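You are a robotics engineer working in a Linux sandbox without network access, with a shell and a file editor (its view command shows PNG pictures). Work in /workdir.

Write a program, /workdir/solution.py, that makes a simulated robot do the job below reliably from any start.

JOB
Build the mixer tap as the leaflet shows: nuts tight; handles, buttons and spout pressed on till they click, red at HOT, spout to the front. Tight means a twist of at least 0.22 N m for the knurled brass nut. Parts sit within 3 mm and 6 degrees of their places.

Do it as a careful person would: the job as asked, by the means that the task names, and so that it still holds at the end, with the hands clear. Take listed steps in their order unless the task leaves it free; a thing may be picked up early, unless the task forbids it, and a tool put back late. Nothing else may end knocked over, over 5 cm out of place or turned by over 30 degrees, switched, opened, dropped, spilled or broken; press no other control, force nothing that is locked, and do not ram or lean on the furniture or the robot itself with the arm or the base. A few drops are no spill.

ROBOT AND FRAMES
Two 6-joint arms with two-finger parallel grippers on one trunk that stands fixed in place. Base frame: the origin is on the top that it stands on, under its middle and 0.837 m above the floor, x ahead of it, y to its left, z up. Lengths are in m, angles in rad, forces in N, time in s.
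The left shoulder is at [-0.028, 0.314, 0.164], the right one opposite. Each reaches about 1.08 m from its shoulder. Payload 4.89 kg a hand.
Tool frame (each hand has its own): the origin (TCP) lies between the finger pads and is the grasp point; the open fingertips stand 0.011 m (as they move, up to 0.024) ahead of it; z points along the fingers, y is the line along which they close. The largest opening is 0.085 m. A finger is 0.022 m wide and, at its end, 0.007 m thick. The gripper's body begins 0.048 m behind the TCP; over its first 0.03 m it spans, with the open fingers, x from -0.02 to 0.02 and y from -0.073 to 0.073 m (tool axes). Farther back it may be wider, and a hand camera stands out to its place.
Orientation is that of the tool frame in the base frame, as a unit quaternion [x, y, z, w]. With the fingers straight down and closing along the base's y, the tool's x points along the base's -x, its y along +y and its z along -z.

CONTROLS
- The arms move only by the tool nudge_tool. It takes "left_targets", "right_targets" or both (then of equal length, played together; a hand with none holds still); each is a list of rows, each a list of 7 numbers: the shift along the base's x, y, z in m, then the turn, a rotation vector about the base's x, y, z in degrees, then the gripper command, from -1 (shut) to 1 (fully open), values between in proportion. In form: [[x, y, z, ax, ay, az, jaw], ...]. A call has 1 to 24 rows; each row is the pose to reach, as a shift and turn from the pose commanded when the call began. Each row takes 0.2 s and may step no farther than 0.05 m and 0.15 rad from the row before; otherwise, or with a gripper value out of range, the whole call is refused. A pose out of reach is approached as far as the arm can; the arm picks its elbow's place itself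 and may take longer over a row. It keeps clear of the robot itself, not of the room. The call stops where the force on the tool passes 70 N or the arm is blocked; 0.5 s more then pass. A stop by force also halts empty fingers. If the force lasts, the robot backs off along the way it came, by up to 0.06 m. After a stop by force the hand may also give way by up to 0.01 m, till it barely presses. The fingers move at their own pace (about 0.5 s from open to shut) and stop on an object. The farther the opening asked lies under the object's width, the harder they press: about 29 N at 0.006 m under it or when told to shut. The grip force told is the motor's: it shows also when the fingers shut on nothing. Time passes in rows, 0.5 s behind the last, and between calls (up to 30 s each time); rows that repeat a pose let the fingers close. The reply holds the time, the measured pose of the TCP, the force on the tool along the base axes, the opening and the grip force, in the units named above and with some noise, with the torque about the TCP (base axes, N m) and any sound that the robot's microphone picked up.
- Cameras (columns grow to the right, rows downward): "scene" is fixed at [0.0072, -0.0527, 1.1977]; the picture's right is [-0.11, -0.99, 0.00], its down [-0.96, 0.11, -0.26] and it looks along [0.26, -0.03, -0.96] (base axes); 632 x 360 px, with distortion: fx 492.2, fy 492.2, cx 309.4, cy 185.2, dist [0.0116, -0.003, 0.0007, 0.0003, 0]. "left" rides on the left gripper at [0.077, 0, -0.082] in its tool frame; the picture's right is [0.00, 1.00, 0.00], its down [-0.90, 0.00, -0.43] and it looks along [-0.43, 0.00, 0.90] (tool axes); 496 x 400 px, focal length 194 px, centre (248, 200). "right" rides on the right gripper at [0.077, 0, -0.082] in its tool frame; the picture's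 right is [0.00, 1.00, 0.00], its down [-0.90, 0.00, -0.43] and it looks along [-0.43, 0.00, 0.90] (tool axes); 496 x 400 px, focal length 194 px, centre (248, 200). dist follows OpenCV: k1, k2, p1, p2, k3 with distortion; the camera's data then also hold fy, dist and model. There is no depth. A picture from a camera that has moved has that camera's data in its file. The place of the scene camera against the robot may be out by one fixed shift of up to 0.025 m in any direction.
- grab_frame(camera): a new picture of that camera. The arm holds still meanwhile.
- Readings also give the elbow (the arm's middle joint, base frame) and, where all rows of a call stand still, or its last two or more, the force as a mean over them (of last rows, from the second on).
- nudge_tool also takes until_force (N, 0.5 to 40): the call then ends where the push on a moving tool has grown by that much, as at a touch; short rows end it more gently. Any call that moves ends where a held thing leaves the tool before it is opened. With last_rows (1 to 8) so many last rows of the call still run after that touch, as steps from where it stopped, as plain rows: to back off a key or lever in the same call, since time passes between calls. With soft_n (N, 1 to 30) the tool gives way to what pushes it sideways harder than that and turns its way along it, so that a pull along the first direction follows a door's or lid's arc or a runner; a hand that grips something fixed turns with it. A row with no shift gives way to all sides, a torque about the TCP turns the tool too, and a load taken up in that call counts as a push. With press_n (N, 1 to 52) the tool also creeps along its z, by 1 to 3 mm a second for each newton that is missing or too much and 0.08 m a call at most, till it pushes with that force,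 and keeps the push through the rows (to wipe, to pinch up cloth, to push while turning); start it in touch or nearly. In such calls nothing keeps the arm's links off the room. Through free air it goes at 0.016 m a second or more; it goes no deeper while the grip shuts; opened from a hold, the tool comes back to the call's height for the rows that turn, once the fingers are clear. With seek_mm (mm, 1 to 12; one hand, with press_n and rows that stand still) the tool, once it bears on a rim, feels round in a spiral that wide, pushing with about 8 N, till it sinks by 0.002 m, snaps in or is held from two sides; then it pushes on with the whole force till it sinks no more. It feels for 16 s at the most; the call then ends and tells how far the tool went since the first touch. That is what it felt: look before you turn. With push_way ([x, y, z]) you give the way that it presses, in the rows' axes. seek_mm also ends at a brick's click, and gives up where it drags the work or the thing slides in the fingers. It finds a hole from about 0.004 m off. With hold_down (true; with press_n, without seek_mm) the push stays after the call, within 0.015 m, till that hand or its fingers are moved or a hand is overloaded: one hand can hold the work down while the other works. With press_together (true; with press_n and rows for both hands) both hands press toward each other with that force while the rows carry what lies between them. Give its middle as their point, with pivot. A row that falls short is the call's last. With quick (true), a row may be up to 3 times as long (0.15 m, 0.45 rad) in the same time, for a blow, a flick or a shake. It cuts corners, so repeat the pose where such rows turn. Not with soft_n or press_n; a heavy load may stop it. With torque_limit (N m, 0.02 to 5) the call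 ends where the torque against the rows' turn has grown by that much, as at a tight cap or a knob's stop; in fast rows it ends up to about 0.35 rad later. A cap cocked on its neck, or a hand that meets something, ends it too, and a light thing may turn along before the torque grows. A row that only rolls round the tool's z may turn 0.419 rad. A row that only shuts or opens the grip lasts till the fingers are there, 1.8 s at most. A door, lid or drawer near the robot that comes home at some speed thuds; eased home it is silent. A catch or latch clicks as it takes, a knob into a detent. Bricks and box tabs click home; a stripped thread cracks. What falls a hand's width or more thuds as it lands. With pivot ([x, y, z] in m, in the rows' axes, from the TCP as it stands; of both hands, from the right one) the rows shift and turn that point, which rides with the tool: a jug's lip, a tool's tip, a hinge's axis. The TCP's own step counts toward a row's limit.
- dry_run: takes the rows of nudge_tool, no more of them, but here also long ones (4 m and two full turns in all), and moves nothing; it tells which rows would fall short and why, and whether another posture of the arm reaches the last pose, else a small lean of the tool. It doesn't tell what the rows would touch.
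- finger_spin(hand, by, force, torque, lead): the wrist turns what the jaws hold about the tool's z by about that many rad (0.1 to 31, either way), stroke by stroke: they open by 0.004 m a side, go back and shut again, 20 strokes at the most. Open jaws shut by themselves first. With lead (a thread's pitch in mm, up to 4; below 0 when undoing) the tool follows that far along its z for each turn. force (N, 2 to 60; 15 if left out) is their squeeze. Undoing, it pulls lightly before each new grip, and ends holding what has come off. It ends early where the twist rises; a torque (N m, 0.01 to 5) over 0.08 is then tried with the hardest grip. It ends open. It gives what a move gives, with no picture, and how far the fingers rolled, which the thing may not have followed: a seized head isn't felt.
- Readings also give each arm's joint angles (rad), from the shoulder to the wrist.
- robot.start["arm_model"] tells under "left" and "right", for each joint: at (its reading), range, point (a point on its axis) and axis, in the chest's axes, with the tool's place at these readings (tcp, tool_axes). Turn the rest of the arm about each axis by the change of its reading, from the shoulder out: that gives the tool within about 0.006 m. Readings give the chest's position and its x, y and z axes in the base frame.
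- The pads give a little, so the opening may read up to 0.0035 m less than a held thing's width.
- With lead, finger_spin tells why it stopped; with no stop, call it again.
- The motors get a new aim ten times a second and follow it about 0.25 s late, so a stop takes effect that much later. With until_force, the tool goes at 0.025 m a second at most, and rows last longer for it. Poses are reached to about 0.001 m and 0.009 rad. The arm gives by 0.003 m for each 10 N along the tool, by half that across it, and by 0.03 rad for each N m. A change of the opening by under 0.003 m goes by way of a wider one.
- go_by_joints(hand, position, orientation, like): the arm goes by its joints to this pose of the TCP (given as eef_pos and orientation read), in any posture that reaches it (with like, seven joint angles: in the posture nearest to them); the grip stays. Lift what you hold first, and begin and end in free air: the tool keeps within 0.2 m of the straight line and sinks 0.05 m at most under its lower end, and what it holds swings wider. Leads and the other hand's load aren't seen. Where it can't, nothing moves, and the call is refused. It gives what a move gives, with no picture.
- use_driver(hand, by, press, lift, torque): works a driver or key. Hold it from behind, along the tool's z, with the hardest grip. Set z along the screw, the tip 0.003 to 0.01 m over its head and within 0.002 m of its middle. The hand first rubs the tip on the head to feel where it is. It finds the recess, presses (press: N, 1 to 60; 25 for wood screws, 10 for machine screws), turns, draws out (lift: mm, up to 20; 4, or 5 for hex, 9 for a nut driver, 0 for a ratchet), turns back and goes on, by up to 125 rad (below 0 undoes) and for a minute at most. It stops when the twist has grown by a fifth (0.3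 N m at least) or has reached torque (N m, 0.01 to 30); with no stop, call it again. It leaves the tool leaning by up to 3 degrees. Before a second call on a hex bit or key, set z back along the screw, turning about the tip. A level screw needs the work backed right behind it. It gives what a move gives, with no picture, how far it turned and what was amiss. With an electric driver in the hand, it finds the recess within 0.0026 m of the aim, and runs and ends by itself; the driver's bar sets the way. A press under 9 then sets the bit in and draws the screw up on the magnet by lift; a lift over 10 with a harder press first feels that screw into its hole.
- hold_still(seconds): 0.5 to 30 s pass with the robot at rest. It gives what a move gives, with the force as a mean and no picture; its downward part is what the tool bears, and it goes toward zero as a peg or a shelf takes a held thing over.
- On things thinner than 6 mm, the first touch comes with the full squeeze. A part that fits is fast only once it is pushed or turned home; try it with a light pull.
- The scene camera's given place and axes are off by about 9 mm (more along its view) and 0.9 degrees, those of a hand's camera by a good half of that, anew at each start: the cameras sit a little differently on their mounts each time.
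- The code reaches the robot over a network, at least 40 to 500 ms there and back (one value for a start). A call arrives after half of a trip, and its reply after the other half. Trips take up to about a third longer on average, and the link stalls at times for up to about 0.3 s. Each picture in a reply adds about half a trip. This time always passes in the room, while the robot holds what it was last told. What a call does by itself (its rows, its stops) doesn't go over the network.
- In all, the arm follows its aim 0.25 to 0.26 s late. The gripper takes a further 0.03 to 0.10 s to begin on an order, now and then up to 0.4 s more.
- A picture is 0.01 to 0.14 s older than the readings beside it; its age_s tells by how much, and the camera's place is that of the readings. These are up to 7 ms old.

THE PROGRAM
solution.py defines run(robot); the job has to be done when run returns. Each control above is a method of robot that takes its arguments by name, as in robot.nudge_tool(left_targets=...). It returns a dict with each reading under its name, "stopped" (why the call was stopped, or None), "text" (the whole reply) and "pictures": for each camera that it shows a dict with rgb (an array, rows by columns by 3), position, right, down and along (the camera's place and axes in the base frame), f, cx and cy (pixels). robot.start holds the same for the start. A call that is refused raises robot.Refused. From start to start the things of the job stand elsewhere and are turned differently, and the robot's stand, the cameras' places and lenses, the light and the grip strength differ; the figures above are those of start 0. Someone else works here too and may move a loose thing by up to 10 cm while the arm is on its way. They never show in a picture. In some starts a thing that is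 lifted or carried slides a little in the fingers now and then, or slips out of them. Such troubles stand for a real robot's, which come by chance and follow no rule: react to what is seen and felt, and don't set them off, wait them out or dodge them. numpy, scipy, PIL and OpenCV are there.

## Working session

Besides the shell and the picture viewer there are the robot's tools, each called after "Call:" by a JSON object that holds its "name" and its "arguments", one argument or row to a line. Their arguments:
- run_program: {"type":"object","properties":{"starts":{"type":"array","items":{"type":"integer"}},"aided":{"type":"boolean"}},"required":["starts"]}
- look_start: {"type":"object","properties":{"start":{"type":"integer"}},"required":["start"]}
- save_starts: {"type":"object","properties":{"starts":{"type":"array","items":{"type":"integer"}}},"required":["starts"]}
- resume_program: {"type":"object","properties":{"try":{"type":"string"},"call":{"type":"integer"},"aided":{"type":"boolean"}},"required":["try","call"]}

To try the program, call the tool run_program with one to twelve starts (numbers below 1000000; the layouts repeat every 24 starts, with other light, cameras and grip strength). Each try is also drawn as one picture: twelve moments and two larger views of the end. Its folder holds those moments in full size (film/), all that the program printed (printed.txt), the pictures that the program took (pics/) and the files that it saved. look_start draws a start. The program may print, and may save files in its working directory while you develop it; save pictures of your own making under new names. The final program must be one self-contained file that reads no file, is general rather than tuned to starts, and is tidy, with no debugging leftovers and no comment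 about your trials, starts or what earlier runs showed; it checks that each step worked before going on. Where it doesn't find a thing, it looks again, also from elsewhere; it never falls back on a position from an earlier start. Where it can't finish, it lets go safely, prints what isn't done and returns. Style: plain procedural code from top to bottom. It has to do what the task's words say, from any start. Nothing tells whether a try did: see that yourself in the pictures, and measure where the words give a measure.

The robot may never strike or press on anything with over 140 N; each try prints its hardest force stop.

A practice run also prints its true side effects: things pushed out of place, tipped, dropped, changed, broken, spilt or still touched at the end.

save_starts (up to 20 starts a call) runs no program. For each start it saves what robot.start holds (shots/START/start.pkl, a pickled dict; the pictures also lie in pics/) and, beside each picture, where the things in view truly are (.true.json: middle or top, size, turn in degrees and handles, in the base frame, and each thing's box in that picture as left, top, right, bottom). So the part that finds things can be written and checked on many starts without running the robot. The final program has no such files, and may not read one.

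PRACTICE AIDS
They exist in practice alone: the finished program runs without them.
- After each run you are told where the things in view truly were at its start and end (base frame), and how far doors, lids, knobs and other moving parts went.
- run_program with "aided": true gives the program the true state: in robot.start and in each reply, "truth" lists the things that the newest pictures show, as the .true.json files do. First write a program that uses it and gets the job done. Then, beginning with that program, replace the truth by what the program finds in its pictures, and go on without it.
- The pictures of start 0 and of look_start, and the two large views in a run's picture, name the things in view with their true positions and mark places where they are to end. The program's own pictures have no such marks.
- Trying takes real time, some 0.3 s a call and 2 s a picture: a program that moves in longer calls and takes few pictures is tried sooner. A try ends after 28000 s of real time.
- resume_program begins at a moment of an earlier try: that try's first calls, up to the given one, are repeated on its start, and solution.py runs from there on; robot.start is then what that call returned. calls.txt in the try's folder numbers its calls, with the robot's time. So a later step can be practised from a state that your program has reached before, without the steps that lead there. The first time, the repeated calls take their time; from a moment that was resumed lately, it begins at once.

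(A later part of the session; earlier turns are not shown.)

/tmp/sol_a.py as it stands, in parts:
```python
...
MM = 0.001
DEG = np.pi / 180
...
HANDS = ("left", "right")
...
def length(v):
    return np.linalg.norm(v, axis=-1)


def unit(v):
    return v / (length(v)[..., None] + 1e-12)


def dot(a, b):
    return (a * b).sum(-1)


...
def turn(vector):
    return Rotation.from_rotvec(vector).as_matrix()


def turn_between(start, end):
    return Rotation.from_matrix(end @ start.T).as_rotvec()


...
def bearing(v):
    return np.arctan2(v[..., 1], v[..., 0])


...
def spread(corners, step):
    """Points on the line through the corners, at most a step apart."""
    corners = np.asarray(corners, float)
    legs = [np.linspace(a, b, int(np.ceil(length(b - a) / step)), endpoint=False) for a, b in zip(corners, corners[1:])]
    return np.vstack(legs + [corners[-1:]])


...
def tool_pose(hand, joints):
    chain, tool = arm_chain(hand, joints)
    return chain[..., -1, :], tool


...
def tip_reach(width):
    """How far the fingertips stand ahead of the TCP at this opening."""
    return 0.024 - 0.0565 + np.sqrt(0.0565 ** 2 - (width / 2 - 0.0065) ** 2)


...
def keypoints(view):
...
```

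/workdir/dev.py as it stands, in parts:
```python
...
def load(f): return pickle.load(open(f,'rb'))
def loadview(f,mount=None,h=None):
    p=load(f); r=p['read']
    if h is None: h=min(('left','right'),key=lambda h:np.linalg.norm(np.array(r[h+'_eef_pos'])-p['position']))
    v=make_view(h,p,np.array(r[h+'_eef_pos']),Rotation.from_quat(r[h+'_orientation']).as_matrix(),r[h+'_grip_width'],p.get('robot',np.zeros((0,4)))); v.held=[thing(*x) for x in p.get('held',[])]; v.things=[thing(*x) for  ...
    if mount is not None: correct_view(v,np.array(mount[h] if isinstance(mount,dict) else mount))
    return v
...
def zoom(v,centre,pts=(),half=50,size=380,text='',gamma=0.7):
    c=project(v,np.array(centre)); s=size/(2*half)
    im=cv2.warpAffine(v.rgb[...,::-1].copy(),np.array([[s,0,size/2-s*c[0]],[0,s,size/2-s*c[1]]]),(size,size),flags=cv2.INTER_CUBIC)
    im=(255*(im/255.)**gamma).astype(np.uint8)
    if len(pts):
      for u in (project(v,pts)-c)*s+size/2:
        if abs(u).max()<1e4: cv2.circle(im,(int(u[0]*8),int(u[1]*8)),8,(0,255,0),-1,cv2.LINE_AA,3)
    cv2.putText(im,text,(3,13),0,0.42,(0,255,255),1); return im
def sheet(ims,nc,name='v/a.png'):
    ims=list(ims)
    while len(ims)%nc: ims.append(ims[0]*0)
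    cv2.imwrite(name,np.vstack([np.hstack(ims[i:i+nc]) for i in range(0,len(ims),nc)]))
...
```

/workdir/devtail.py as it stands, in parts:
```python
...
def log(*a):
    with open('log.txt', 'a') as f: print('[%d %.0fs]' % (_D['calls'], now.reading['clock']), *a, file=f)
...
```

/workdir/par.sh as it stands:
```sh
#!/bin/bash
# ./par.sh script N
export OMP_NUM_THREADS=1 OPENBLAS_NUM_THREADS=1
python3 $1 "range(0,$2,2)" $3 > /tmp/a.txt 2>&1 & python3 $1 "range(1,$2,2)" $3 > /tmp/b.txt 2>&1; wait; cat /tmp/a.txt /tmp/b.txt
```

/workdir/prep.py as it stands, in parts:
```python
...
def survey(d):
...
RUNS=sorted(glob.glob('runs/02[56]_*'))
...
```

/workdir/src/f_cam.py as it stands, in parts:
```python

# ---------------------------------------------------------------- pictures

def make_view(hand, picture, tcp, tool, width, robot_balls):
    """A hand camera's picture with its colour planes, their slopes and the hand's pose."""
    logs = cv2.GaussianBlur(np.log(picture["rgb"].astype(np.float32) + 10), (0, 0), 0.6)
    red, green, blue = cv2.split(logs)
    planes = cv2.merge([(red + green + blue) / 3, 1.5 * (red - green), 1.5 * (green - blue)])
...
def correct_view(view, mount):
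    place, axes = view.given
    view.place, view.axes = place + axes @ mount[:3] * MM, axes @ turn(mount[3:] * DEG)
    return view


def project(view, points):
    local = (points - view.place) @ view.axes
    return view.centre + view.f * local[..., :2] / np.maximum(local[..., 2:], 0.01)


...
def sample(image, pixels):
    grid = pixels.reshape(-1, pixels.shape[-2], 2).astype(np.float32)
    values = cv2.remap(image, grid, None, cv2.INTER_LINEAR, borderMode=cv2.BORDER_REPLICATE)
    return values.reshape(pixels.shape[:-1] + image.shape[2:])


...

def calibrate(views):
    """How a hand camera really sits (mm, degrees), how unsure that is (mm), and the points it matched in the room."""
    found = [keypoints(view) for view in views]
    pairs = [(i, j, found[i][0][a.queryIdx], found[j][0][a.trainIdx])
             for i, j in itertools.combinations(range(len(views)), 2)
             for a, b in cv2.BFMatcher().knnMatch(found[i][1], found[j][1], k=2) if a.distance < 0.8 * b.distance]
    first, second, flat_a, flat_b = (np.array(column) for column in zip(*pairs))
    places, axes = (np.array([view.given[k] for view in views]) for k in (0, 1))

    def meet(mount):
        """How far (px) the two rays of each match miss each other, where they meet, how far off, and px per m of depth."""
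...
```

View /workdir/v/a.png

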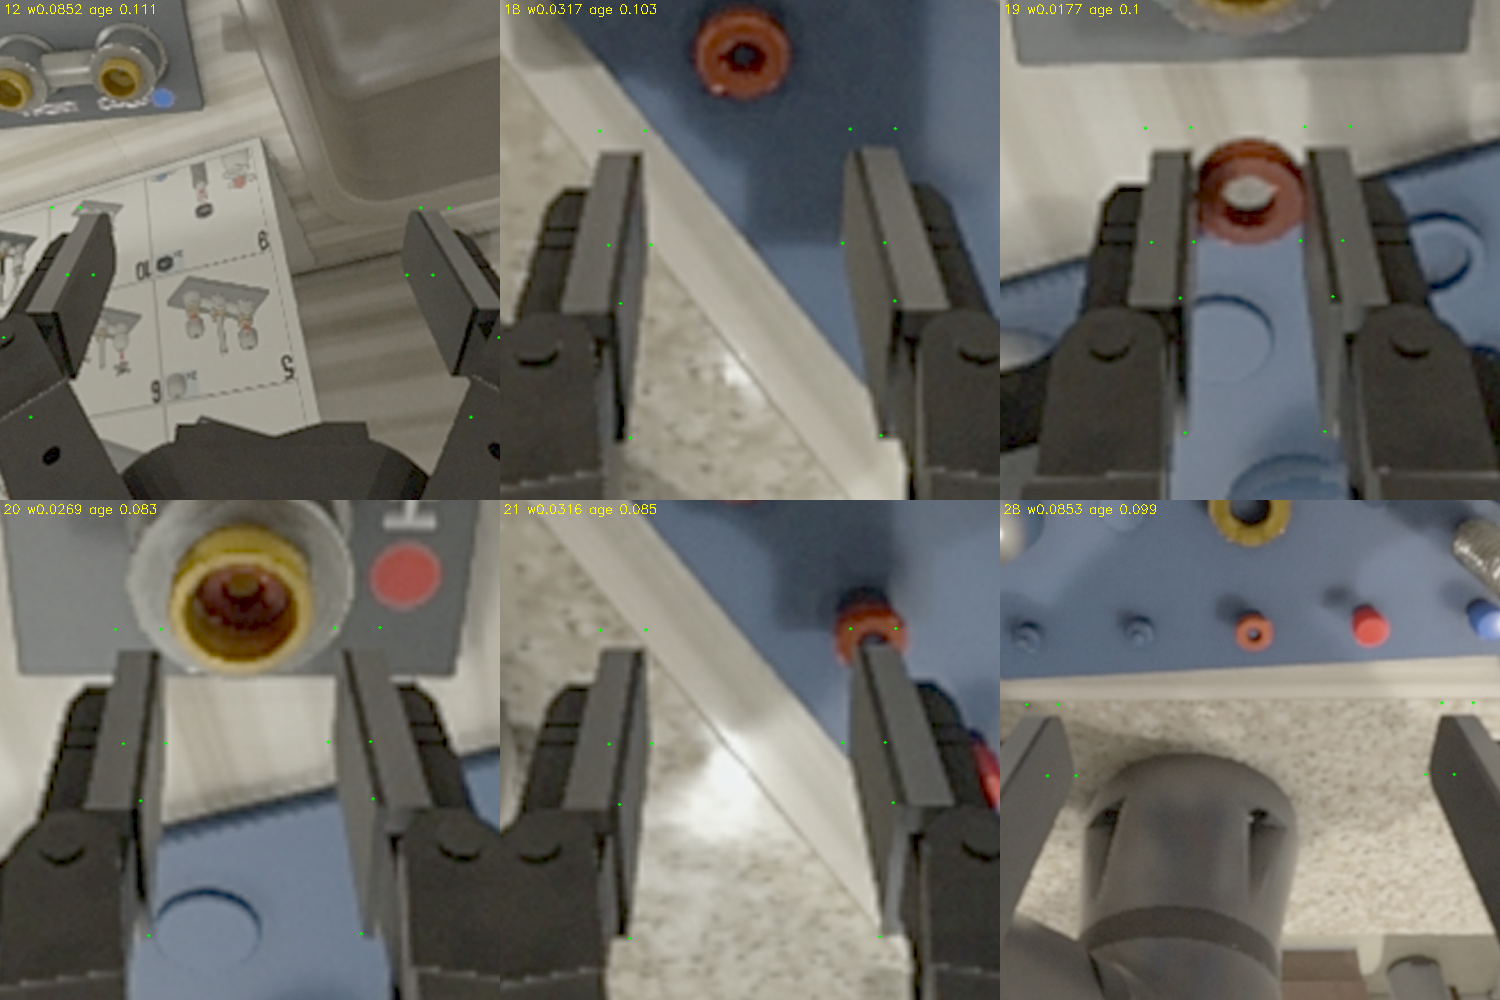

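```bash
cd /workdir && cat > t24.py <<'EOF'
from prep import *
ims=[]
for i,d in enumerate(RUNS[:8]):
    vs,out,T=survey(d)
    for h in HANDS:
        W=[v for v in vs if v.hand==h]; v=W[0]; w=np.mean([u.width for u in W]); t=tip_reach(w)
        v.rgb=np.median([u.rgb for u in W],0).astype(np.uint8)
        c=np.array([(x,s*(w/2+dy),t+dz) for x in (-0.011,0.011) for s in (1,-1) for dy,dz in ((0,0),(0.007,0),(0,-0.038),(0.007,-0.038))])
        ims.append(np.hstack([zoom(v,v.tcp+v.tool@np.array([0.004,s*(w/2+0.002),t-0.017]),v.tcp+c@v.tool.T,half=42,size=330,text=f'{d[-3:]} {h} {out[h][0][:3].round(1)}',gamma=0.45)[:,75:255] for s in (-1,1)]))
sheet(ims,4)
EOF
python3 t24.py
```

```text
(no output)
```

View /workdir/v/a.png

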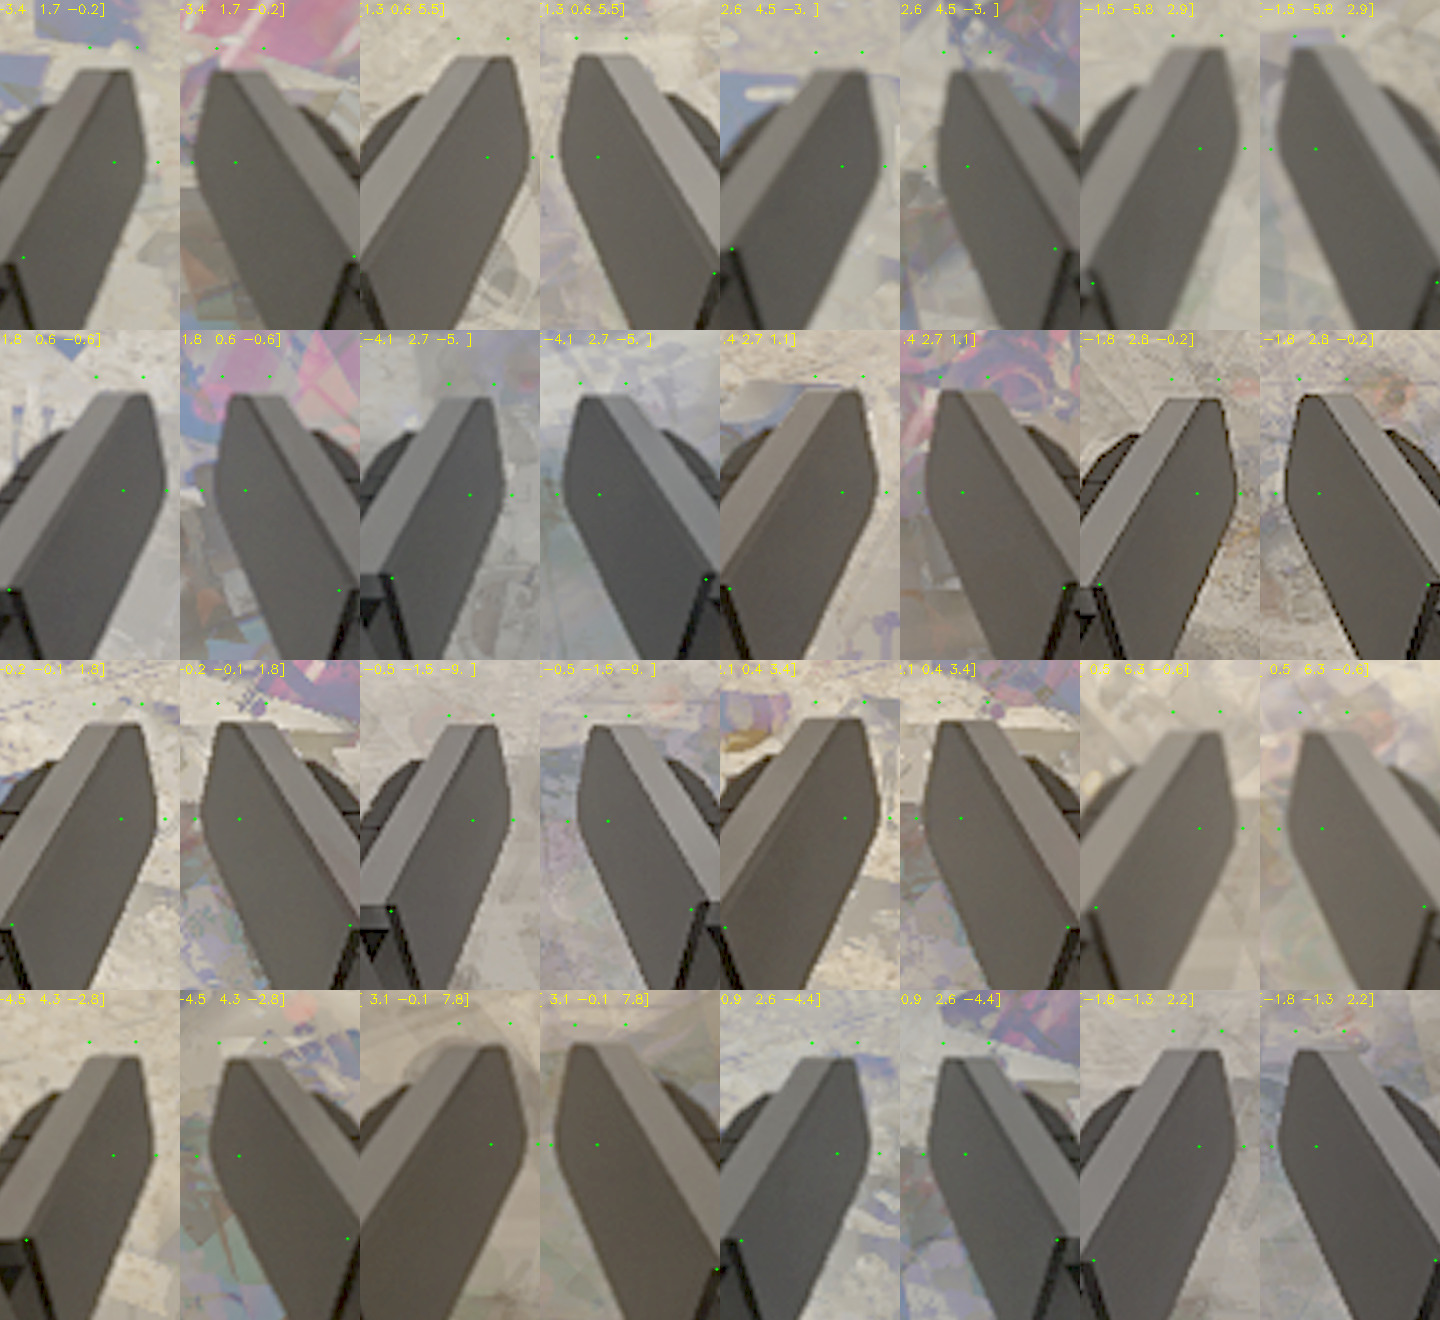

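```bash
cd /workdir && python3 - <<'EOF'
s=open('src/f_cam.py').read()
s=s.replace('''def calibrate(views):
    """How a hand camera really sits (mm, degrees), how unsure that is (mm), and the points it matched in the room."""
''','''def finger_edges(views, mount):
    """Points on the edges of the open fingers as the first view has them, the pixels where they show, and the edges' normals."""
    view, width = correct_view(views[0], mount), np.mean([view.width for view in views])
    lines = [(spread(line, 2) * MM + [0, width / 2, tip_reach(width)]) * [1, side, 1] for line in FINGER_EDGES for side in (1, -1)]
    lines = [view.tcp + line @ view.tool.T for line in lines]
    normals = np.vstack([unit(np.gradient(project(view, line), axis=0))[:, ::-1] * [1, -1] for line in lines])
    points, offsets = np.vstack(lines), np.arange(-3, 3.1, 0.25)
    grey = np.exp(np.median([view.planes[..., 0] for view in views], 0))
    across = project(view, points)[:, None] + normals[:, None] * offsets[:, None]
    weights = (sample(grey, across + normals[:, None] / 2) - sample(grey, across - normals[:, None] / 2)) ** 4 + 1e-9
    return points, project(view, points) + normals * (weights @ offsets / weights.sum(1))[:, None], normals


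def calibrate(views):
    """How a hand camera really sits (mm, degrees), and the points that it matched in the room."""
''')
s=s.replace('''# ---------------------------------------------------------------- pictures
''','''# ---------------------------------------------------------------- pictures

# The edges that show on a finger, in mm from the middle of its pad's tip.
FINGER_EDGES = [[(-11, 0, -12), (-11, 0, -34)], [(11, 0, -8), (11, 0, -32)], [(11, 7, -6), (11, 7, -32)], [(8, 2, 0), (8, 6, 0)]]

''')
open('src/f_cam.py','w').write(s)
EOF
cat > t25.py <<'EOF'
from prep import *
import dev
R=[]
E0=np.array(FINGER_EDGES,float)
S=[(d,h,[v for v in vs if v.hand==h],out[h][0]) for d in RUNS for vs,out,T in [survey(d)] for h in HANDS]
def offs(W,m):
    p,u,n=finger_edges(W,m); o=dot(u-project(W[0],p),n)
    k=np.cumsum([0]+[len(spread(l,2)) for l in FINGER_EDGES for s in (1,-1)])
    v=W[0]; res=[]
    for j in range(len(k)-1):
        sl=slice(k[j],k[j+1]); way=v.tool[:,2] if j//2>=3 else v.tool[:,1]*(1,-1)[j%2]
        g=dot(project(v,p[sl]+way*MM)-project(v,p[sl]),n[sl]); res.append(np.median(o[sl]/g))
    return res
for it in range(5):
    O=np.array([offs(W,m) for d,h,W,m in S]); mean=O.reshape(len(O),-1,2).mean((0,2)); print(mean)
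    for j in range(len(E0)): E0[j,:,2 if j>=3 else 1]+=mean[j]
    dev.FINGER_EDGES[:]=E0.tolist()
print(E0.reshape(len(E0),-1))
for (d,h,W,m),o in zip(S,O): print(d[-3:],h[0],o)
print(O[0::2].mean(0),O[0::2].std(0));print(O[1::2].mean(0),O[1::2].std(0))
EOF
python3 t25.py
```

```text
[ 0.11  1.28 -0.05  0.3 ]
[ 0.    0.27 -0.02  0.04]
[ 0.    0.01 -0.01  0.  ]
[-0.   -0.   -0.01 -0.  ]
[-0. -0. -0.  0.]
[[-11.     0.11 -12.   -11.     0.11 -34.  ]
 [ 11.     1.55  -8.    11.     1.55 -32.  ]
 [ 11.     6.91  -6.    11.     6.91 -32.  ]
 [  8.     2.     0.35   8.     6.     0.35]]
240 l [-1.22  0.59 -1.33  0.35  0.97  0.14 -1.58 -1.32]
240 r [ 0.11 -0.67  0.09 -0.64 -0.12 -0.84  0.22 -0.12]
247 l [ 0.6  -0.56  0.58 -0.85  0.51  0.34 -0.4  -0.15]
247 r [0.4  0.27 0.19 0.16 0.27 0.19 1.   1.08]
241 l [ 0.97 -0.95  1.02 -1.05  0.76  0.48 -0.44  0.57]
241 r [ 0.24  0.39  0.2   0.45 -0.    0.22  1.11  0.31]
242 l [0.19 0.44 0.41 0.54 0.19 0.34 0.08 1.39]
242 r [ 0.22 -0.63  0.36 -0.44 -0.04 -0.87  0.38 -0.85]
245 l [-0.27 -0.11 -0.09 -0.09 -0.41 -0.41 -0.43 -0.56]
245 r [ 1.   -0.27  1.28 -0.09  1.04 -0.32  1.51  1.41]
246 l [-0.36  0.52  0.02  0.62 -0.19  0.37 -0.35  0.3 ]
246 r [ 0.16 -0.29 -0.05 -0.47 -0.09 -0.29 -0.72 -0.82]
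248 l [ 1.09 -0.57  1.23 -0.63  0.98 -0.78  0.27  0.78]
248 r [-0.5   0.42 -0.59  0.42 -0.79  0.21 -0.14 -0.96]
250 l [-0.11  0.57  0.03  0.69 -0.19  0.46  0.56  0.3 ]
250 r [-0.06  0.08  0.01  0.15 -0.23 -0.14 -0.39 -0.54]
252 l [-0.08  0.44 -0.13  0.2  -0.23  0.18 -0.68 -0.49]
252 r [ 0.66 -0.92  0.56 -1.01  0.44 -0.91 -0.29 -0.44]
253 l [-1.03 -0.08 -1.11 -0.19  0.83 -0.48 -1.02 -1.48]
253 r [ 1.01 -0.73  0.98 -0.71  0.86 -0.86  0.56  0.37]
255 l [-0.32 -0.02 -0.35 -0.05 -0.54 -0.24 -0.57 -0.25]
255 r [ 0.85 -1.25  0.88 -1.19  0.51  0.68  0.36 -0.41]
256 l [-0.68  0.53 -0.59  0.65 -0.81  0.37  0.02 -0.2 ]
256 r [ 0.2  -0.37  0.19 -0.34  0.05 -0.54  0.82  0.79]
260 l [-0.67  1.45 -0.44  1.48 -0.58  1.34  0.54  0.51]
260 r [ 0.19 -0.97  0.26 -0.92 -0.13 -1.36  0.14 -0.53]
262 l [-0.55  0.62 -0.61  0.42 -0.46  0.34 -0.28  2.18]
262 r [ 0.53 -0.47  0.26 -0.73  0.18 -0.52 -0.47 -0.67]
[-0.17  0.2  -0.1   0.15  0.06  0.17 -0.3   0.11] [0.67 0.6  0.71 0.66 0.61 0.5  0.56 0.95]
[ 0.36 -0.39  0.33 -0.38  0.14 -0.38  0.29 -0.1 ] [0.41 0.51 0.46 0.51 0.45 0.55 0.63 0.74]
```

```bash
cd /workdir && cat > t26.py <<'EOF'
from prep import *
import dev
dev.FINGER_EDGES[:]=[[(-11, .1, -12), (-11, .1, -34)], [(11, 1.55, -8), (11, 1.55, -32)], [(8, 2, .35), (8, 6, .35)]]
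def test(views,m0):
    found = [keypoints(view) for view in views]
    pairs = [(i, j, found[i][0][a.queryIdx], found[j][0][a.trainIdx]) for i, j in itertools.combinations(range(len(views)), 2)
             for a, b in cv2.BFMatcher().knnMatch(found[i][1], found[j][1], k=2) if a.distance < 0.8 * b.distance]
    first, second, flat_a, flat_b = (np.array(column) for column in zip(*pairs))
    places, axes = (np.array([view.given[k] for view in views]) for k in (0, 1))
    def meet(mount,dv=None,k=(0,0,0,0)):
        eyes, looks = places + axes @ mount[:3] * MM, axes @ turn(mount[3:] * DEG)
        if dv is not None: eyes=eyes+dv[:,:3]*MM; looks=turn(dv[:,3:]*DEG)@looks
        def und(f):
            g=f.copy(); r2=(f[:,:2]**2).sum(1,keepdims=True); g[:,:2]=f[:,:2]*(1+k[0]*.01+k[1]*.01*r2)+np.array(k[2:])/194; return g
        a, b = np.einsum("nij,nj->ni", looks[first], und(flat_a)), np.einsum("nij,nj->ni", looks[second], und(flat_b))
        base, normal = eyes[second] - eyes[first], np.cross(a, b)
        s, t = (dot(np.cross(base, way), normal) / dot(normal, normal) for way in (b, a))
        points, scale = (eyes[first] + a * s[:, None] + eyes[second] + b * t[:, None]) / 2, views[0].f / np.hypot(s, t)
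        return dot(base, unit(normal)) * scale, points, np.minimum(s, t), length(normal) * scale
    g,P,D,_=meet(m0); good=(abs(g)<1.5)&(D>.07)&(D<.7)&(P[:,2]>-.03)
    mad=lambda g:1.48*np.median(abs(g[good]))
    out=[good.sum(),'base %.3f'%mad(g)]
    r=least_squares(lambda x:meet(x[:6],None,[*x[6:],0,0])[0][good],np.r_[m0,0,0],loss='cauchy',f_scale=.2); out+=['f,k1 %.3f'%mad(meet(r.x[:6],None,[*r.x[6:],0,0])[0]),r.x[6:],r.x[:6]-m0]
    r=least_squares(lambda x:meet(x[:6],None,x[6:])[0][good],np.r_[m0,0,0,0,0],loss='cauchy',f_scale=.2); out+=['+c %.3f'%mad(meet(r.x[:6],None,r.x[6:])[0]),r.x[8:]]
    n=len(views)
    r=least_squares(lambda x:np.r_[meet(x[:6],x[6:].reshape(n,6))[0][good],(x[6:].reshape(n,6)*[.1,.1,.1,.5,.5,.5]).ravel()],np.r_[m0,np.zeros(6*n)],loss='cauchy',f_scale=.2)
    dv=r.x[6:].reshape(n,6); out+=['free %.3f'%mad(meet(r.x[:6],dv)[0]),dv[:,:3].std().round(2),dv[:,3:].std().round(3)]
    return out
for d in [RUNS[i] for i in eval(sys.argv[1])]:
    vs,out,T=survey(d)
    for h in HANDS: print(d[-3:],h[0],*test([v for v in vs if v.hand==h],out[h][0]),flush=True)
EOF
./par.sh t26.py 8
```

```text
240 l 1358 base 0.151 f,k1 0.139 [-0.26 -0.07] [ 0.14  0.07 -1.24 -0.02 -0.05  0.04] +c 0.139 [ 0.09 -0.18] free 0.128 0.43 0.069
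240 r 640 base 0.241 f,k1 0.241 [-0.28  0.05] [-0.16 -0.26 -0.91 -0.06  0.02  0.  ] +c 0.236 [ 0.11 -0.36] free 0.179 0.89 0.122
241 l 966 base 0.169 f,k1 0.154 [-0.13  0.03] [ 0.07 -0.19 -0.65 -0.05 -0.    0.01] +c 0.156 [-0.03 -0.28] free 0.147 0.35 0.065
241 r 486 base 0.290 f,k1 0.290 [-0.19 -0.13] [-0.17 -0.21 -0.89 -0.04  0.02  0.  ] +c 0.286 [ 0.21 -0.01] free 0.224 0.6 0.106
245 l 1247 base 0.147 f,k1 0.150 [-0.16  0.02] [-0.01 -0.27 -0.46 -0.05 -0.    0.01] +c 0.150 [ 0.04 -0.31] free 0.133 0.27 0.042
245 r 648 base 0.255 f,k1 0.255 [0.1  0.05] [ 0.06 -0.    0.23 -0.01 -0.01  0.01] +c 0.238 [ 0.33 -0.28] free 0.177 0.8 0.137
248 l 1274 base 0.136 f,k1 0.135 [-0.01 -0.14] [ 0.26  0.21 -0.21  0.03 -0.06  0.01] +c 0.134 [0.2  0.35] free 0.120 0.29 0.104
248 r 603 base 0.228 f,k1 0.228 [-0.17 -0.1 ] [-0.07  0.05 -0.89 -0.01  0.    0.02] +c 0.232 [0.03 0.27] free 0.164 0.63 0.116
247 l 1539 base 0.151 f,k1 0.143 [ 0.01 -0.02] [ 0.05 -0.05 -0.33 -0.03 -0.02  0.01] +c 0.142 [ 0.23 -0.42] free 0.137 0.38 0.079
247 r 788 base 0.299 f,k1 0.289 [-0.05  0.04] [-0.03 -0.1  -0.11 -0.02  0.01 -0.01] +c 0.288 [ 0.3  -0.25] free 0.232 0.6 0.114
242 l 1257 base 0.140 f,k1 0.136 [0.28 0.09] [-0.09 -0.01  0.81 -0.01  0.01 -0.  ] +c 0.129 [-0.12 -0.67] free 0.118 0.27 0.045
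242 r 447 base 0.166 f,k1 0.172 [-0.34 -0.04] [-0.04 -0.07 -1.18 -0.02  0.01 -0.  ] +c 0.173 [-0.01 -0.  ] free 0.139 0.91 0.126
246 l 939 base 0.165 f,k1 0.158 [-0.17  0.06] [-0.11 -0.09 -0.54 -0.04 -0.01  0.03] +c 0.158 [ 0.03 -0.09] free 0.150 0.22 0.082
246 r 584 base 0.230 f,k1 0.227 [ 0.27 -0.12] [-0.13  0.37  0.55  0.07  0.    0.02] +c 0.226 [-0.05 -0.11] free 0.173 0.75 0.177
250 l 1148 base 0.179 f,k1 0.155 [ 0.08 -0.2 ] [ 0.43  0.52 -0.39  0.06 -0.09  0.02] +c 0.150 [ 0.23 -0.99] free 0.124 0.25 0.052
250 r 541 base 0.300 f,k1 0.289 [0.12 0.05] [-0.1   0.5  -0.55  0.02  0.01  0.  ] +c 0.282 [ 0.09 -0.15] free 0.174 0.56 0.086
```

```bash
cd /workdir && cat > t27.py <<'EOF'
from dev import *
for d in ('runs/029_start2','runs/029_start0'):
    L=open(d+'/log.txt').read().split('\n'); last=None; out=[]
    for l in L:
        m=re.search(r'\. nudge \w+ \d+ .*?\[\s*(-?[\d.]+)\s+(-?[\d.]+)\s+(-?[\d.]+)\s*\] F',l)
        if m: last=np.array([float(x) for x in m.groups()])
        m=re.search(r'view (s\d+_(\w+))',l)
        if m:
            p=load(f'{d}/{m[1]}.pkl'); out.append(np.array(p['read'][m[2]+'_eef_pos'])*1000-last)
    out=np.array(out); print(out.std(0),abs(out).max(0))
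p=load('runs/029_start2/s003_right.pkl'); print({k:v for k,v in p.items() if k not in('rgb','truth','robot','things','read')}); print(p['read']['text'][:1500])
EOF
python3 t27.py
```

```text
[0. 0. 0.] [0. 0. 0.]
[0. 0. 0.] [0. 0. 0.]
{'position': array([ 0.43, -0.33,  0.31]), 'right': array([ 0.71,  0.71, -0.  ]), 'down': array([ 0.66, -0.66,  0.35]), 'along': array([ 0.25, -0.25, -0.94]), 'f': 193.5, 'cx': 248.0, 'cy': 200.0, 'age_s': 0.088, 'mount': array([0., 0., 0., 0., 0., 0.]), 'held': []}
clock: 18.8
left_eef_pos: [0.2697, 0.3301, 0.2806]
left_orientation: [0.705, 0.709, 0.0, 0.001]
left_wrist_force: [-0.3, -0.3, -0.3]
left_torque: [0.03, -0.01, -0.03]
left_grip_width: 0.0852
left_gripper_force: 0.0
left_joint angles: [-0.225, -0.794, 0.0, 2.21, 1.415, 1.569, -1.791]
left_elbow: [-0.2339, 0.3448, 0.461]
right_eef_pos: [0.4804, -0.3804, 0.2202]
right_orientation: [0.381, 0.923, 0.015, -0.042]
right_wrist_force: [-0.1, -0.5, -0.2]
right_torque: [0.02, 0.03, 0.01]
right_grip_width: 0.0853
right_gripper_force: 0.1
right_joint angles: [-0.255, -0.138, 0.0, 2.009, 1.792, 1.529, 0.527]
right_elbow: [0.0054, -0.3967, 0.5837]
right joints allow a turn about the tool's z of: [2.443, -3.491]
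chest position: [-0.0002, 0.0002, 0.1639]
chest axes: [[1.0, 0.0001, 0.0], [-0.0001, 1.0, 0.0], [0.0, 0.0, 1.0]]
```

```bash
cd /workdir && cat > t27.py <<'EOF'
from dev import *
np.set_printoptions(precision=6)
p=load('runs/029_start2/s003_right.pkl'); print({k:v for k,v in p.items() if k in('position','right','down','along')},p['read']['right_orientation'],p['read']['right_eef_pos'])
np.set_printoptions(precision=3)
for n in range(1,39,2):
    v=loadview(glob.glob(f'runs/029_start2/s{n:03d}*')[0]); q=np.delete(v.read[v.hand+'_joint angles'],2); t,R=tool_pose(v.hand,q)
    print(n,v.hand,(v.place-v.tcp)@v.tool/MM,Rotation.from_matrix(v.tool.T@v.axes).as_euler('xyz',True),'fk',(t-v.tcp)/MM,turn_between(R,v.tool)/DEG)
EOF
python3 t27.py
```

```text
{'position': array([ 0.4308, -0.3317,  0.3088]), 'right': array([ 0.7065,  0.7077, -0.0009]), 'down': array([ 0.6638, -0.6624,  0.3473]), 'along': array([ 0.2452, -0.2459, -0.9377])} [0.381, 0.923, 0.015, -0.042] [0.4804, -0.3804, 0.2202]
1 right [ 76.507   0.043 -82.227] [-25.488  -0.113  89.796] fk [0.127 0.254 0.242] [-0.015 -0.023 -0.019]
3 right [ 77.123  -0.836 -82.056] [-25.43    0.207  90.087] fk [-0.263 -0.192 -0.087] [-0.03   0.021  0.041]
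5 right [ 77.219   0.255 -81.869] [-25.542   0.185  90.102] fk [ 0.571 -0.279  0.44 ] [0.033 0.025 0.074]
7 right [ 77.146   0.397 -81.89 ] [-25.588   0.057  90.096] fk [0.149 0.213 0.428] [0.007 0.11  0.106]
9 right [ 76.364  -0.13  -82.235] [-25.548  -0.005  89.907] fk [ 0.03   0.059 -0.099] [ 0.008 -0.096  0.065]
11 left [ 76.239  -0.406 -80.185] [-25.464  -0.083  89.947] fk [ 0.099 -0.651  0.499] [ 0.069  0.097 -0.025]
13 left [ 75.65    0.283 -79.818] [-25.595  -0.154  89.9  ] fk [-0.314  0.088 -0.5  ] [ 0.001 -0.075  0.102]
15 left [ 75.914   0.835 -80.35 ] [-25.436  -0.116  89.83 ] fk [-0.385  0.002 -0.314] [-0.025 -0.041  0.008]
17 left [ 76.358   0.704 -80.701] [-25.503  -0.05   90.027] fk [0.169 0.028 0.712] [ 0.045 -0.024 -0.064]
19 left [ 74.926   0.531 -80.542] [-25.363  -0.019  90.002] fk [-0.747  0.309 -0.514] [-0.108 -0.14   0.034]
21 left [ 75.945   0.59  -80.101] [-25.605  -0.117  89.886] fk [-0.15   0.387 -0.565] [-0.082 -0.094 -0.011]
23 left [ 75.444   0.959 -79.953] [-25.457  -0.072  90.03 ] fk [0.903 0.38  0.166] [-0.025  0.031  0.021]
25 left [ 75.472   0.916 -80.209] [-25.4    -0.146  90.077] fk [-0.698 -0.315  0.066] [-0.036 -0.064  0.168]
27 right [ 76.712   0.178 -81.842] [-25.487  -0.035  89.959] fk [0.22  0.01  0.266] [0.003 0.065 0.052]
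29 left [ 76.03    0.968 -80.649] [-25.628   0.041  89.965] fk [ 0.879  0.512 -0.036] [-0.036 -0.039 -0.061]
31 right [ 76.419  -0.159 -81.983] [-25.455   0.001  89.988] fk [-0.151 -0.028 -0.362] [-0.038  0.001  0.034]
33 right [ 76.573   0.927 -82.004] [-25.493  -0.126  90.067] fk [ 0.204 -0.331  0.044] [-0.031  0.006  0.023]
35 right [ 76.928   0.283 -82.195] [-25.514  -0.066  89.913] fk [0.267 0.313 0.428] [-0.023  0.12  -0.082]
37 right [ 76.695   0.124 -82.195] [-25.463   0.041  90.031] fk [0.34  0.054 0.419] [-0.02   0.014  0.065]
```

```bash
cd /workdir && cat > t27.py <<'EOF'
from dev import *
np.set_printoptions(precision=2)
for d in ('runs/029_start2','runs/029_start0'):
  vs=[loadview(f) for f in sorted(glob.glob(d+'/s0*.pkl'))]
  for h in HANDS:
    W=[v for v in vs if v.hand==h]
    A=np.vstack([np.hstack([v.tool,np.eye(3)]) for v in W]); y=np.concatenate([(v.place-v.tcp)/MM for v in W])
    x1=np.linalg.lstsq(A[:,:3],y,rcond=None)[0]; x2=np.linalg.lstsq(A,y,rcond=1e-3)[0]
    print(d,h,len(W),x1,(y-A[:,:3]@x1).reshape(-1,3).std(0),'| +base',x2,(y-A@x2).reshape(-1,3).std(0))
    if d.endswith('2'):
      C=Rotation.from_matrix([v.tool.T@v.axes for v in W]).mean().as_matrix()
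      for v,r in zip(W,(y-A[:,:3]@x1).reshape(-1,3)): print('  ',v.name[-14:-4],(v.tcp/MM).round(1),int(bearing(-v.tool[:,0])/DEG),r,turn_between(v.tool@C,v.axes)/DEG)
EOF
python3 t27.py
```

```text
runs/029_start2 left 17 [ 75.69   0.53 -80.3 ] [0.36 0.41 0.35] | +base [ 76.13   0.17 -79.86   0.24  -0.71   0.46] [0.28 0.3  0.33]
   /s011_left [280.6  59.9 210. ] 29 [-0.02 -1.09  0.02] [-0.04  0.01  0.02]
   /s012_left [429.9  30.3 230.2] -20 [-0.17 -1.1  -0.22] [ 0.07 -0.06  0.04]
   /s013_left [ 400.  -160.   220.7] -60 [-0.19 -0.16 -0.49] [-0.14  0.04  0.06]
   /s014_left [ 259.3 -299.7  200.2] -90 [-0.23 -0.17 -0.32] [-0.02 -0.02  0.05]
   /s015_left [ 269.8 -199.8  199.6] -160 [ 0.32 -0.21  0.05] [ 0.08 -0.03  0.13]
   /s016_left [249.5  20.4 199.3] -175 [ 0.63 -0.51  0.06] [ 0.21  0.12 -0.01]
   /s017_left [319.5 -50.3 209.8] -109 [0.35 0.45 0.56] [-0.    0.02 -0.07]
   /s018_left [ 230.9 -343.8   93.9] -120 [-0.61 -0.02  0.3 ] [-0.03 -0.04 -0.03]
   /s019_left [ 394.4 -242.   110.1] -105 [-0.2  -0.74  0.24] [ 0.12 -0.07 -0.05]
   /s020_left [ 403.9 -213.5  103.7] -103 [-0.25 -0.54  0.2 ] [ 0.05 -0.11  0.03]
   /s021_left [ 233.1 -407.1  111. ] -120 [ 0.17  0.17 -0.23] [-0.06  0.12  0.06]
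   /s022_left [ 414.1 -172.9  111.8] -105 [-0.28 -0.77  0.02] [ 0.14 -0.1  -0.04]
   /s023_left [ 419.9 -143.2  105.5] -105 [ 0.34 -0.39 -0.32] [ 0.04  0.   -0.08]
   /s024_left [ 237.  -462.4  112.1] -134 [ 0.64 -0.07 -0.65] [-0.12  0.1  -0.02]
   /s025_left [ 267.1 -435.5  150.5] -134 [ 0.12 -0.43 -0.09] [ 0.13 -0.   -0.12]
   /s029_left [ 238.  -465.3  109.6] -135 [ 0.58 -0.04  0.3 ] [-0.16  0.03  0.  ]
   /s030_left [ 266.8 -437.3  148.8] -135 [ 0.44 -0.06  0.71] [-0.03 -0.13 -0.02]
runs/029_start2 right 21 [ 76.82   0.07 -82.06] [0.25 0.34 0.21] | +base [ 76.93  -0.1  -81.25  -0.38  -0.31   0.83] [0.21 0.31 0.2 ]
   s001_right [ 310.1 -540.3  210. ] -169 [-0.31 -0.02  0.17] [0.12 0.03 0.18]
   s002_right [ 370.3 -430.1  220.1] -100 [-0.79 -0.16 -0.06] [ 0.21 -0.07  0.02]
   s003_right [ 480.4 -380.4  220.2] -44 [-0.86 -0.43  0.03] [ 0.17 -0.09 -0.12]
   s004_right [ 469.6 -539.8  219.9] 15 [-0.84 -0.23  0.31] [-0.  -0.1 -0.1]
   s005_right [ 360.  -529.8  219.8] 70 [-0.32 -0.34 -0.11] [ 0.11  0.12 -0.15]
   s006_right [ 420.5 -259.4  219.9] 0 [-0.31 -1.16 -0.16] [ 0.25 -0.01  0.11]
   s007_right [ 429.1 -119.5  230.4] 44 [-0.44  0.02 -0.22] [ 0.12 -0.03 -0.11]
   s008_right [329.7 -40.3 209.6] 99 [-0.26 -0.83  0.53] [ 0.1  -0.02 -0.04]
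   s009_right [ 269.6 -120.   199.6] 169 [-0.29  0.26  0.35] [0.06 0.06 0.06]
   s010_right [ 299.7 -280.7  209.2] 160 [-0.61  0.13 -0.  ] [-0.07 -0.13  0.  ]
   s026_right [ 267.  -436.   150.4] -134 [-0.4  -0.45  0.09] [ 0.08  0.06 -0.05]
   s027_right [ 267.8 -492.2  151.9] 134 [-0.15  0.   -0.21] [ 0.04 -0.03  0.02]
   s028_right [ 278.  -464.1  150.3] -180 [-0.42 -0.23  0.14] [ 0.07 -0.01 -0.05]
   s031_right [ 266.6 -437.7  154.2] -135 [-0.45 -0.12 -0.07] [ 0.03 -0.01 -0.01]
   s032_right [ 266.4 -495.   155.2] 134 [-0.07 -0.06 -0.04] [-0.   -0.08  0.14]
   s033_right [ 278.2 -465.8  154.4] 179 [-0.24 -0.85 -0.05] [ 0.14  0.01 -0.09]
   s034_right [ 242.2 -468.7  100.3] 134 [-0.02 -0.16 -0.04] [0.02 0.09 0.09]
   s035_right [ 241.  -468.2  110.3] 134 [-0.06 -0.24  0.13] [ 0.08 -0.04  0.06]
   s036_right [ 267.2 -494.4  162.3] 134 [-0.36 -0.59 -0.43] [ 0.03 -0.06  0.  ]
   s037_right [ 268.8 -438.3  162.2] -134 [-0.05 -0.12  0.14] [-0.01 -0.04 -0.05]
   s038_right [ 278.9 -466.5  162.4] -179 [0.05 0.06 0.09] [0.08 0.02 0.04]
runs/029_start0 left 25 [ 76.71  -0.21 -81.89] [0.34 0.37 0.22] | +base [ 76.92   0.01 -81.51  -0.61   0.37   0.4 ] [0.27 0.32 0.21]
runs/029_start0 right 10 [ 76.75  -0.02 -81.94] [0.15 0.18 0.28] | +base [ 76.78  -0.04 -81.53  -0.09   0.28   0.42] [0.14 0.18 0.28]
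```

```bash
cd /workdir && cat > t28.py <<'EOF'
from prep import *
def test(views,m0):
    found = [keypoints(view) for view in views]
    pairs = [(i, j, found[i][0][a.queryIdx], found[j][0][a.trainIdx]) for i, j in itertools.combinations(range(len(views)), 2)
             for a, b in cv2.BFMatcher().knnMatch(found[i][1], found[j][1], k=2) if a.distance < 0.8 * b.distance]
    first, second, flat_a, flat_b = (np.array(column) for column in zip(*pairs))
    P0, A0 = (np.array([view.given[k] for view in views]) for k in (0, 1))
    c=np.mean([(v.given[0]-v.tcp)@v.tool for v in views],0); C=Rotation.from_matrix([v.tool.T@v.given[1] for v in views]).mean().as_matrix()
    P1=np.array([v.tcp+v.tool@c for v in views]); A1=np.array([v.tool@C for v in views])
    def meet(mount,places,axes):
        eyes, looks = places + axes @ mount[:3] * MM, axes @ turn(mount[3:] * DEG)
        a, b = np.einsum("nij,nj->ni", looks[first], flat_a), np.einsum("nij,nj->ni", looks[second], flat_b)
        base, normal = eyes[second] - eyes[first], np.cross(a, b)
        s, t = (dot(np.cross(base, way), normal) / dot(normal, normal) for way in (b, a))
        points, scale = (eyes[first] + a * s[:, None] + eyes[second] + b * t[:, None]) / 2, views[0].f / np.hypot(s, t)
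        return dot(base, unit(normal)) * scale, points, np.minimum(s, t), length(normal) * scale
    g,P,D,_=meet(m0,P0,A0); good=(abs(g)<2.5)&(D>.07)&(D<.7)&(P[:,2]>-.03); out=[]
    for a in (-0.5,0,0.33,0.66,1,1.5):
        Pm=P0+(P1-P0)*a; Am=np.array([turn(turn_between(x,y)*a)@x for x,y in zip(A0,A1)])
        r=least_squares(lambda x:meet(x,Pm,Am)[0][good],m0,loss='cauchy',f_scale=.2); out.append(1.48*np.median(abs(r.fun)))
    return np.round(out,3).tolist()
for d in [RUNS[i] for i in eval(sys.argv[1])]:
    vs,out,T=survey(d)
    print(d[-3:],*[(h[0],test([v for v in vs if v.hand==h],out[h][0])) for h in HANDS],flush=True)
EOF
./par.sh t28.py 10; sed -n 1,12p runs/029_start2/calls.txt | cut -c1-150; ls runs/029_start2/pics | head -4; cat runs/029_start2/pics/$(ls runs/029_start2/pics | grep json | sed -n 5p) | head -c 900
```

```text
240 ('l', [0.156, 0.141, 0.15, 0.168, 0.196, 0.252]) ('r', [0.329, 0.278, 0.242, 0.262, 0.281, 0.302])
241 ('l', [0.195, 0.159, 0.169, 0.196, 0.226, 0.278]) ('r', [0.353, 0.306, 0.293, 0.348, 0.389, 0.488])
245 ('l', [0.167, 0.153, 0.155, 0.166, 0.192, 0.222]) ('r', [0.364, 0.268, 0.296, 0.359, 0.428, 0.542])
248 ('l', [0.156, 0.139, 0.145, 0.156, 0.178, 0.227]) ('r', [0.282, 0.233, 0.235, 0.262, 0.287, 0.349])
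252 ('l', [0.25, 0.207, 0.173, 0.149, 0.152, 0.187]) ('r', [0.324, 0.308, 0.263, 0.247, 0.269, 0.33])
247 ('l', [0.171, 0.144, 0.15, 0.16, 0.182, 0.224]) ('r', [0.324, 0.31, 0.306, 0.338, 0.37, 0.402])
242 ('l', [0.152, 0.137, 0.143, 0.158, 0.172, 0.196]) ('r', [0.223, 0.181, 0.188, 0.213, 0.243, 0.282])
246 ('l', [0.187, 0.165, 0.153, 0.164, 0.176, 0.204]) ('r', [0.34, 0.25, 0.236, 0.303, 0.372, 0.475])
250 ('l', [0.188, 0.163, 0.154, 0.151, 0.155, 0.168]) ('r', [0.33, 0.305, 0.305, 0.292, 0.306, 0.313])
253 ('l', [0.259, 0.175, 0.156, 0.173, 0.221, 0.299]) ('r', [0.286, 0.251, 0.258, 0.28, 0.32, 0.384])
1 5.1 s nudge_tool
2 9.2 s nudge_tool
3 12.0 s nudge_tool
4 12.3 s grab_frame
5 15.8 s nudge_tool
6 16.0 s grab_frame
7 18.8 s nudge_tool
8 19.1 s grab_frame
9 22.1 s nudge_tool
10 22.6 s grab_frame
11 25.4 s nudge_tool
12 25.7 s grab_frame
000_left.json
000_left.png
000_right.json
000_right.png
{"position": [0.3829, -0.3544, 0.3019], "right": [0.9845, -0.1754, 0.0038], "down": [-0.16, -0.889, 0.429], "along": [-0.0719, -0.4231, -0.9033], "f": 193.5, "cx": 248.0, "cy": 200.0, "age_s": 0.097}
```

```bash
cd /workdir && grep -n '===== seal 3' runs/029_start0/log.txt | head; awk '/===== seal 3/{f=1} f' runs/029_start0/log.txt | grep -v 'stock\|view' | cut -c1-330 | tail -22
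```

```text
131:[98 182s] ===== seal 3
157:[117 212s] ===== seal 3
[119 216s] closer [-0.4 -0.1  0. ] TRUTH-est [ 0.9 -0.2  0. ] tilt 0 yaw -92.0
[120 217s]    . nudge left 1  [ 236.4 -409.   111. ] F [-0.1, 0.2, 0.5] w 0.0321  
[121 220s]    . nudge left 13 {'until_force': 5} [ 237.8 -408.4   60.1] F [-0.2, -1.0, 0.6] w 0.0321  
[122 221s]    . nudge left 2 {'until_force': 5} [ 237.1 -408.7   52.3] F [-0.1, 0.6, -0.3] w 0.0321  
[123 222s]    . nudge left 2 {'until_force': 5} [ 237.3 -408.7   48. ] F [0.5, -0.3, -1.1] w 0.0321  
[124 223s]    . nudge left 2  [ 237.2 -408.7   48.1] F [-0.4, -0.1, 1.9] w 0.0177  
[125 225s]    . nudge left 5  [ 236.7 -409.1   66.6] F [-0.7, 0.2, 1.1] w 0.0177  
[125 225s] load [ 7.4  0.  28.4] [-0.1192 -0.     -0.9929]
[126 226s]    . nudge left 2  [ 237.9 -408.9  114. ] F [-0.5, 0.3, 0.2] w 0.0177  
[127 229s]    . nudge left 10  [307.1 -36.  114.6] F [-0.2, -1.4, 0.8] w 0.0177  
[128 229s] refit_load score 0.77 [-0.4  0.   0.1] turn [0. 0. 0.] TRUTH-est [1.4 0.6 0.5] tilt 3 yaw -63.0
[128 229s] refit_tap 0.76 [ 0.  -0.8  0. ] -0.14 ['TRUTH-est [ 1.6 -0.1  0. ] tilt 0 yaw -74.0']
[128 229s] guide 0.81 socket top-socket [-0.   0.1  0. ] 
[129 230s]    . nudge left 2  [328.6 -15.4 118.5] F [1.0, -0.5, -0.7] w 0.0177  
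[130 232s]    . nudge left 5 {'until_force': 5} [330.9 -16.   97. ] F [0.6, 0.8, -0.1] w 0.0177  
[131 233s]    . nudge left 1 {'until_force': 5} [330.9 -17.6  93.6] F [0.3, 0.4, 0.0] w 0.0177  
[132 234s]    . nudge left 2 {'until_force': 5} [330.9 -16.1  87.1] F [0.0, -0.5, 0.2] w 0.0177  
[133 236s]    . nudge left 6 {'until_force': 3} [331. -15.  85.] F [0.9, 0.9, 0.9] w 0.0177  {'stopped': 'stopped in row 6 (left hand): touch', 'stopped in row 6 (left hand)': "the force on the tool changed by as much as was asked; the commanded pose now lies on the row's line, as far along as the tool got"}
[134 253s]    . nudge left 2 {'press_n': 8, 'seek_mm': 4, 'push_way': [0, 0, -1]} [327.5 -13.9  84.8] F [-5.2, -4.0, 8.9] w 0.0177  {'the left tool went since the first touch': '[-0.0034, 0.0015, 0.0]'}
[134 253s] TROUBLE the seal does not go down to its seat
[135 254s]    . nudge left 2  [328.7 -11.9 114.8] F [-0.3, 0.0, -0.4] w 0.0177  
[135 254s] END
```

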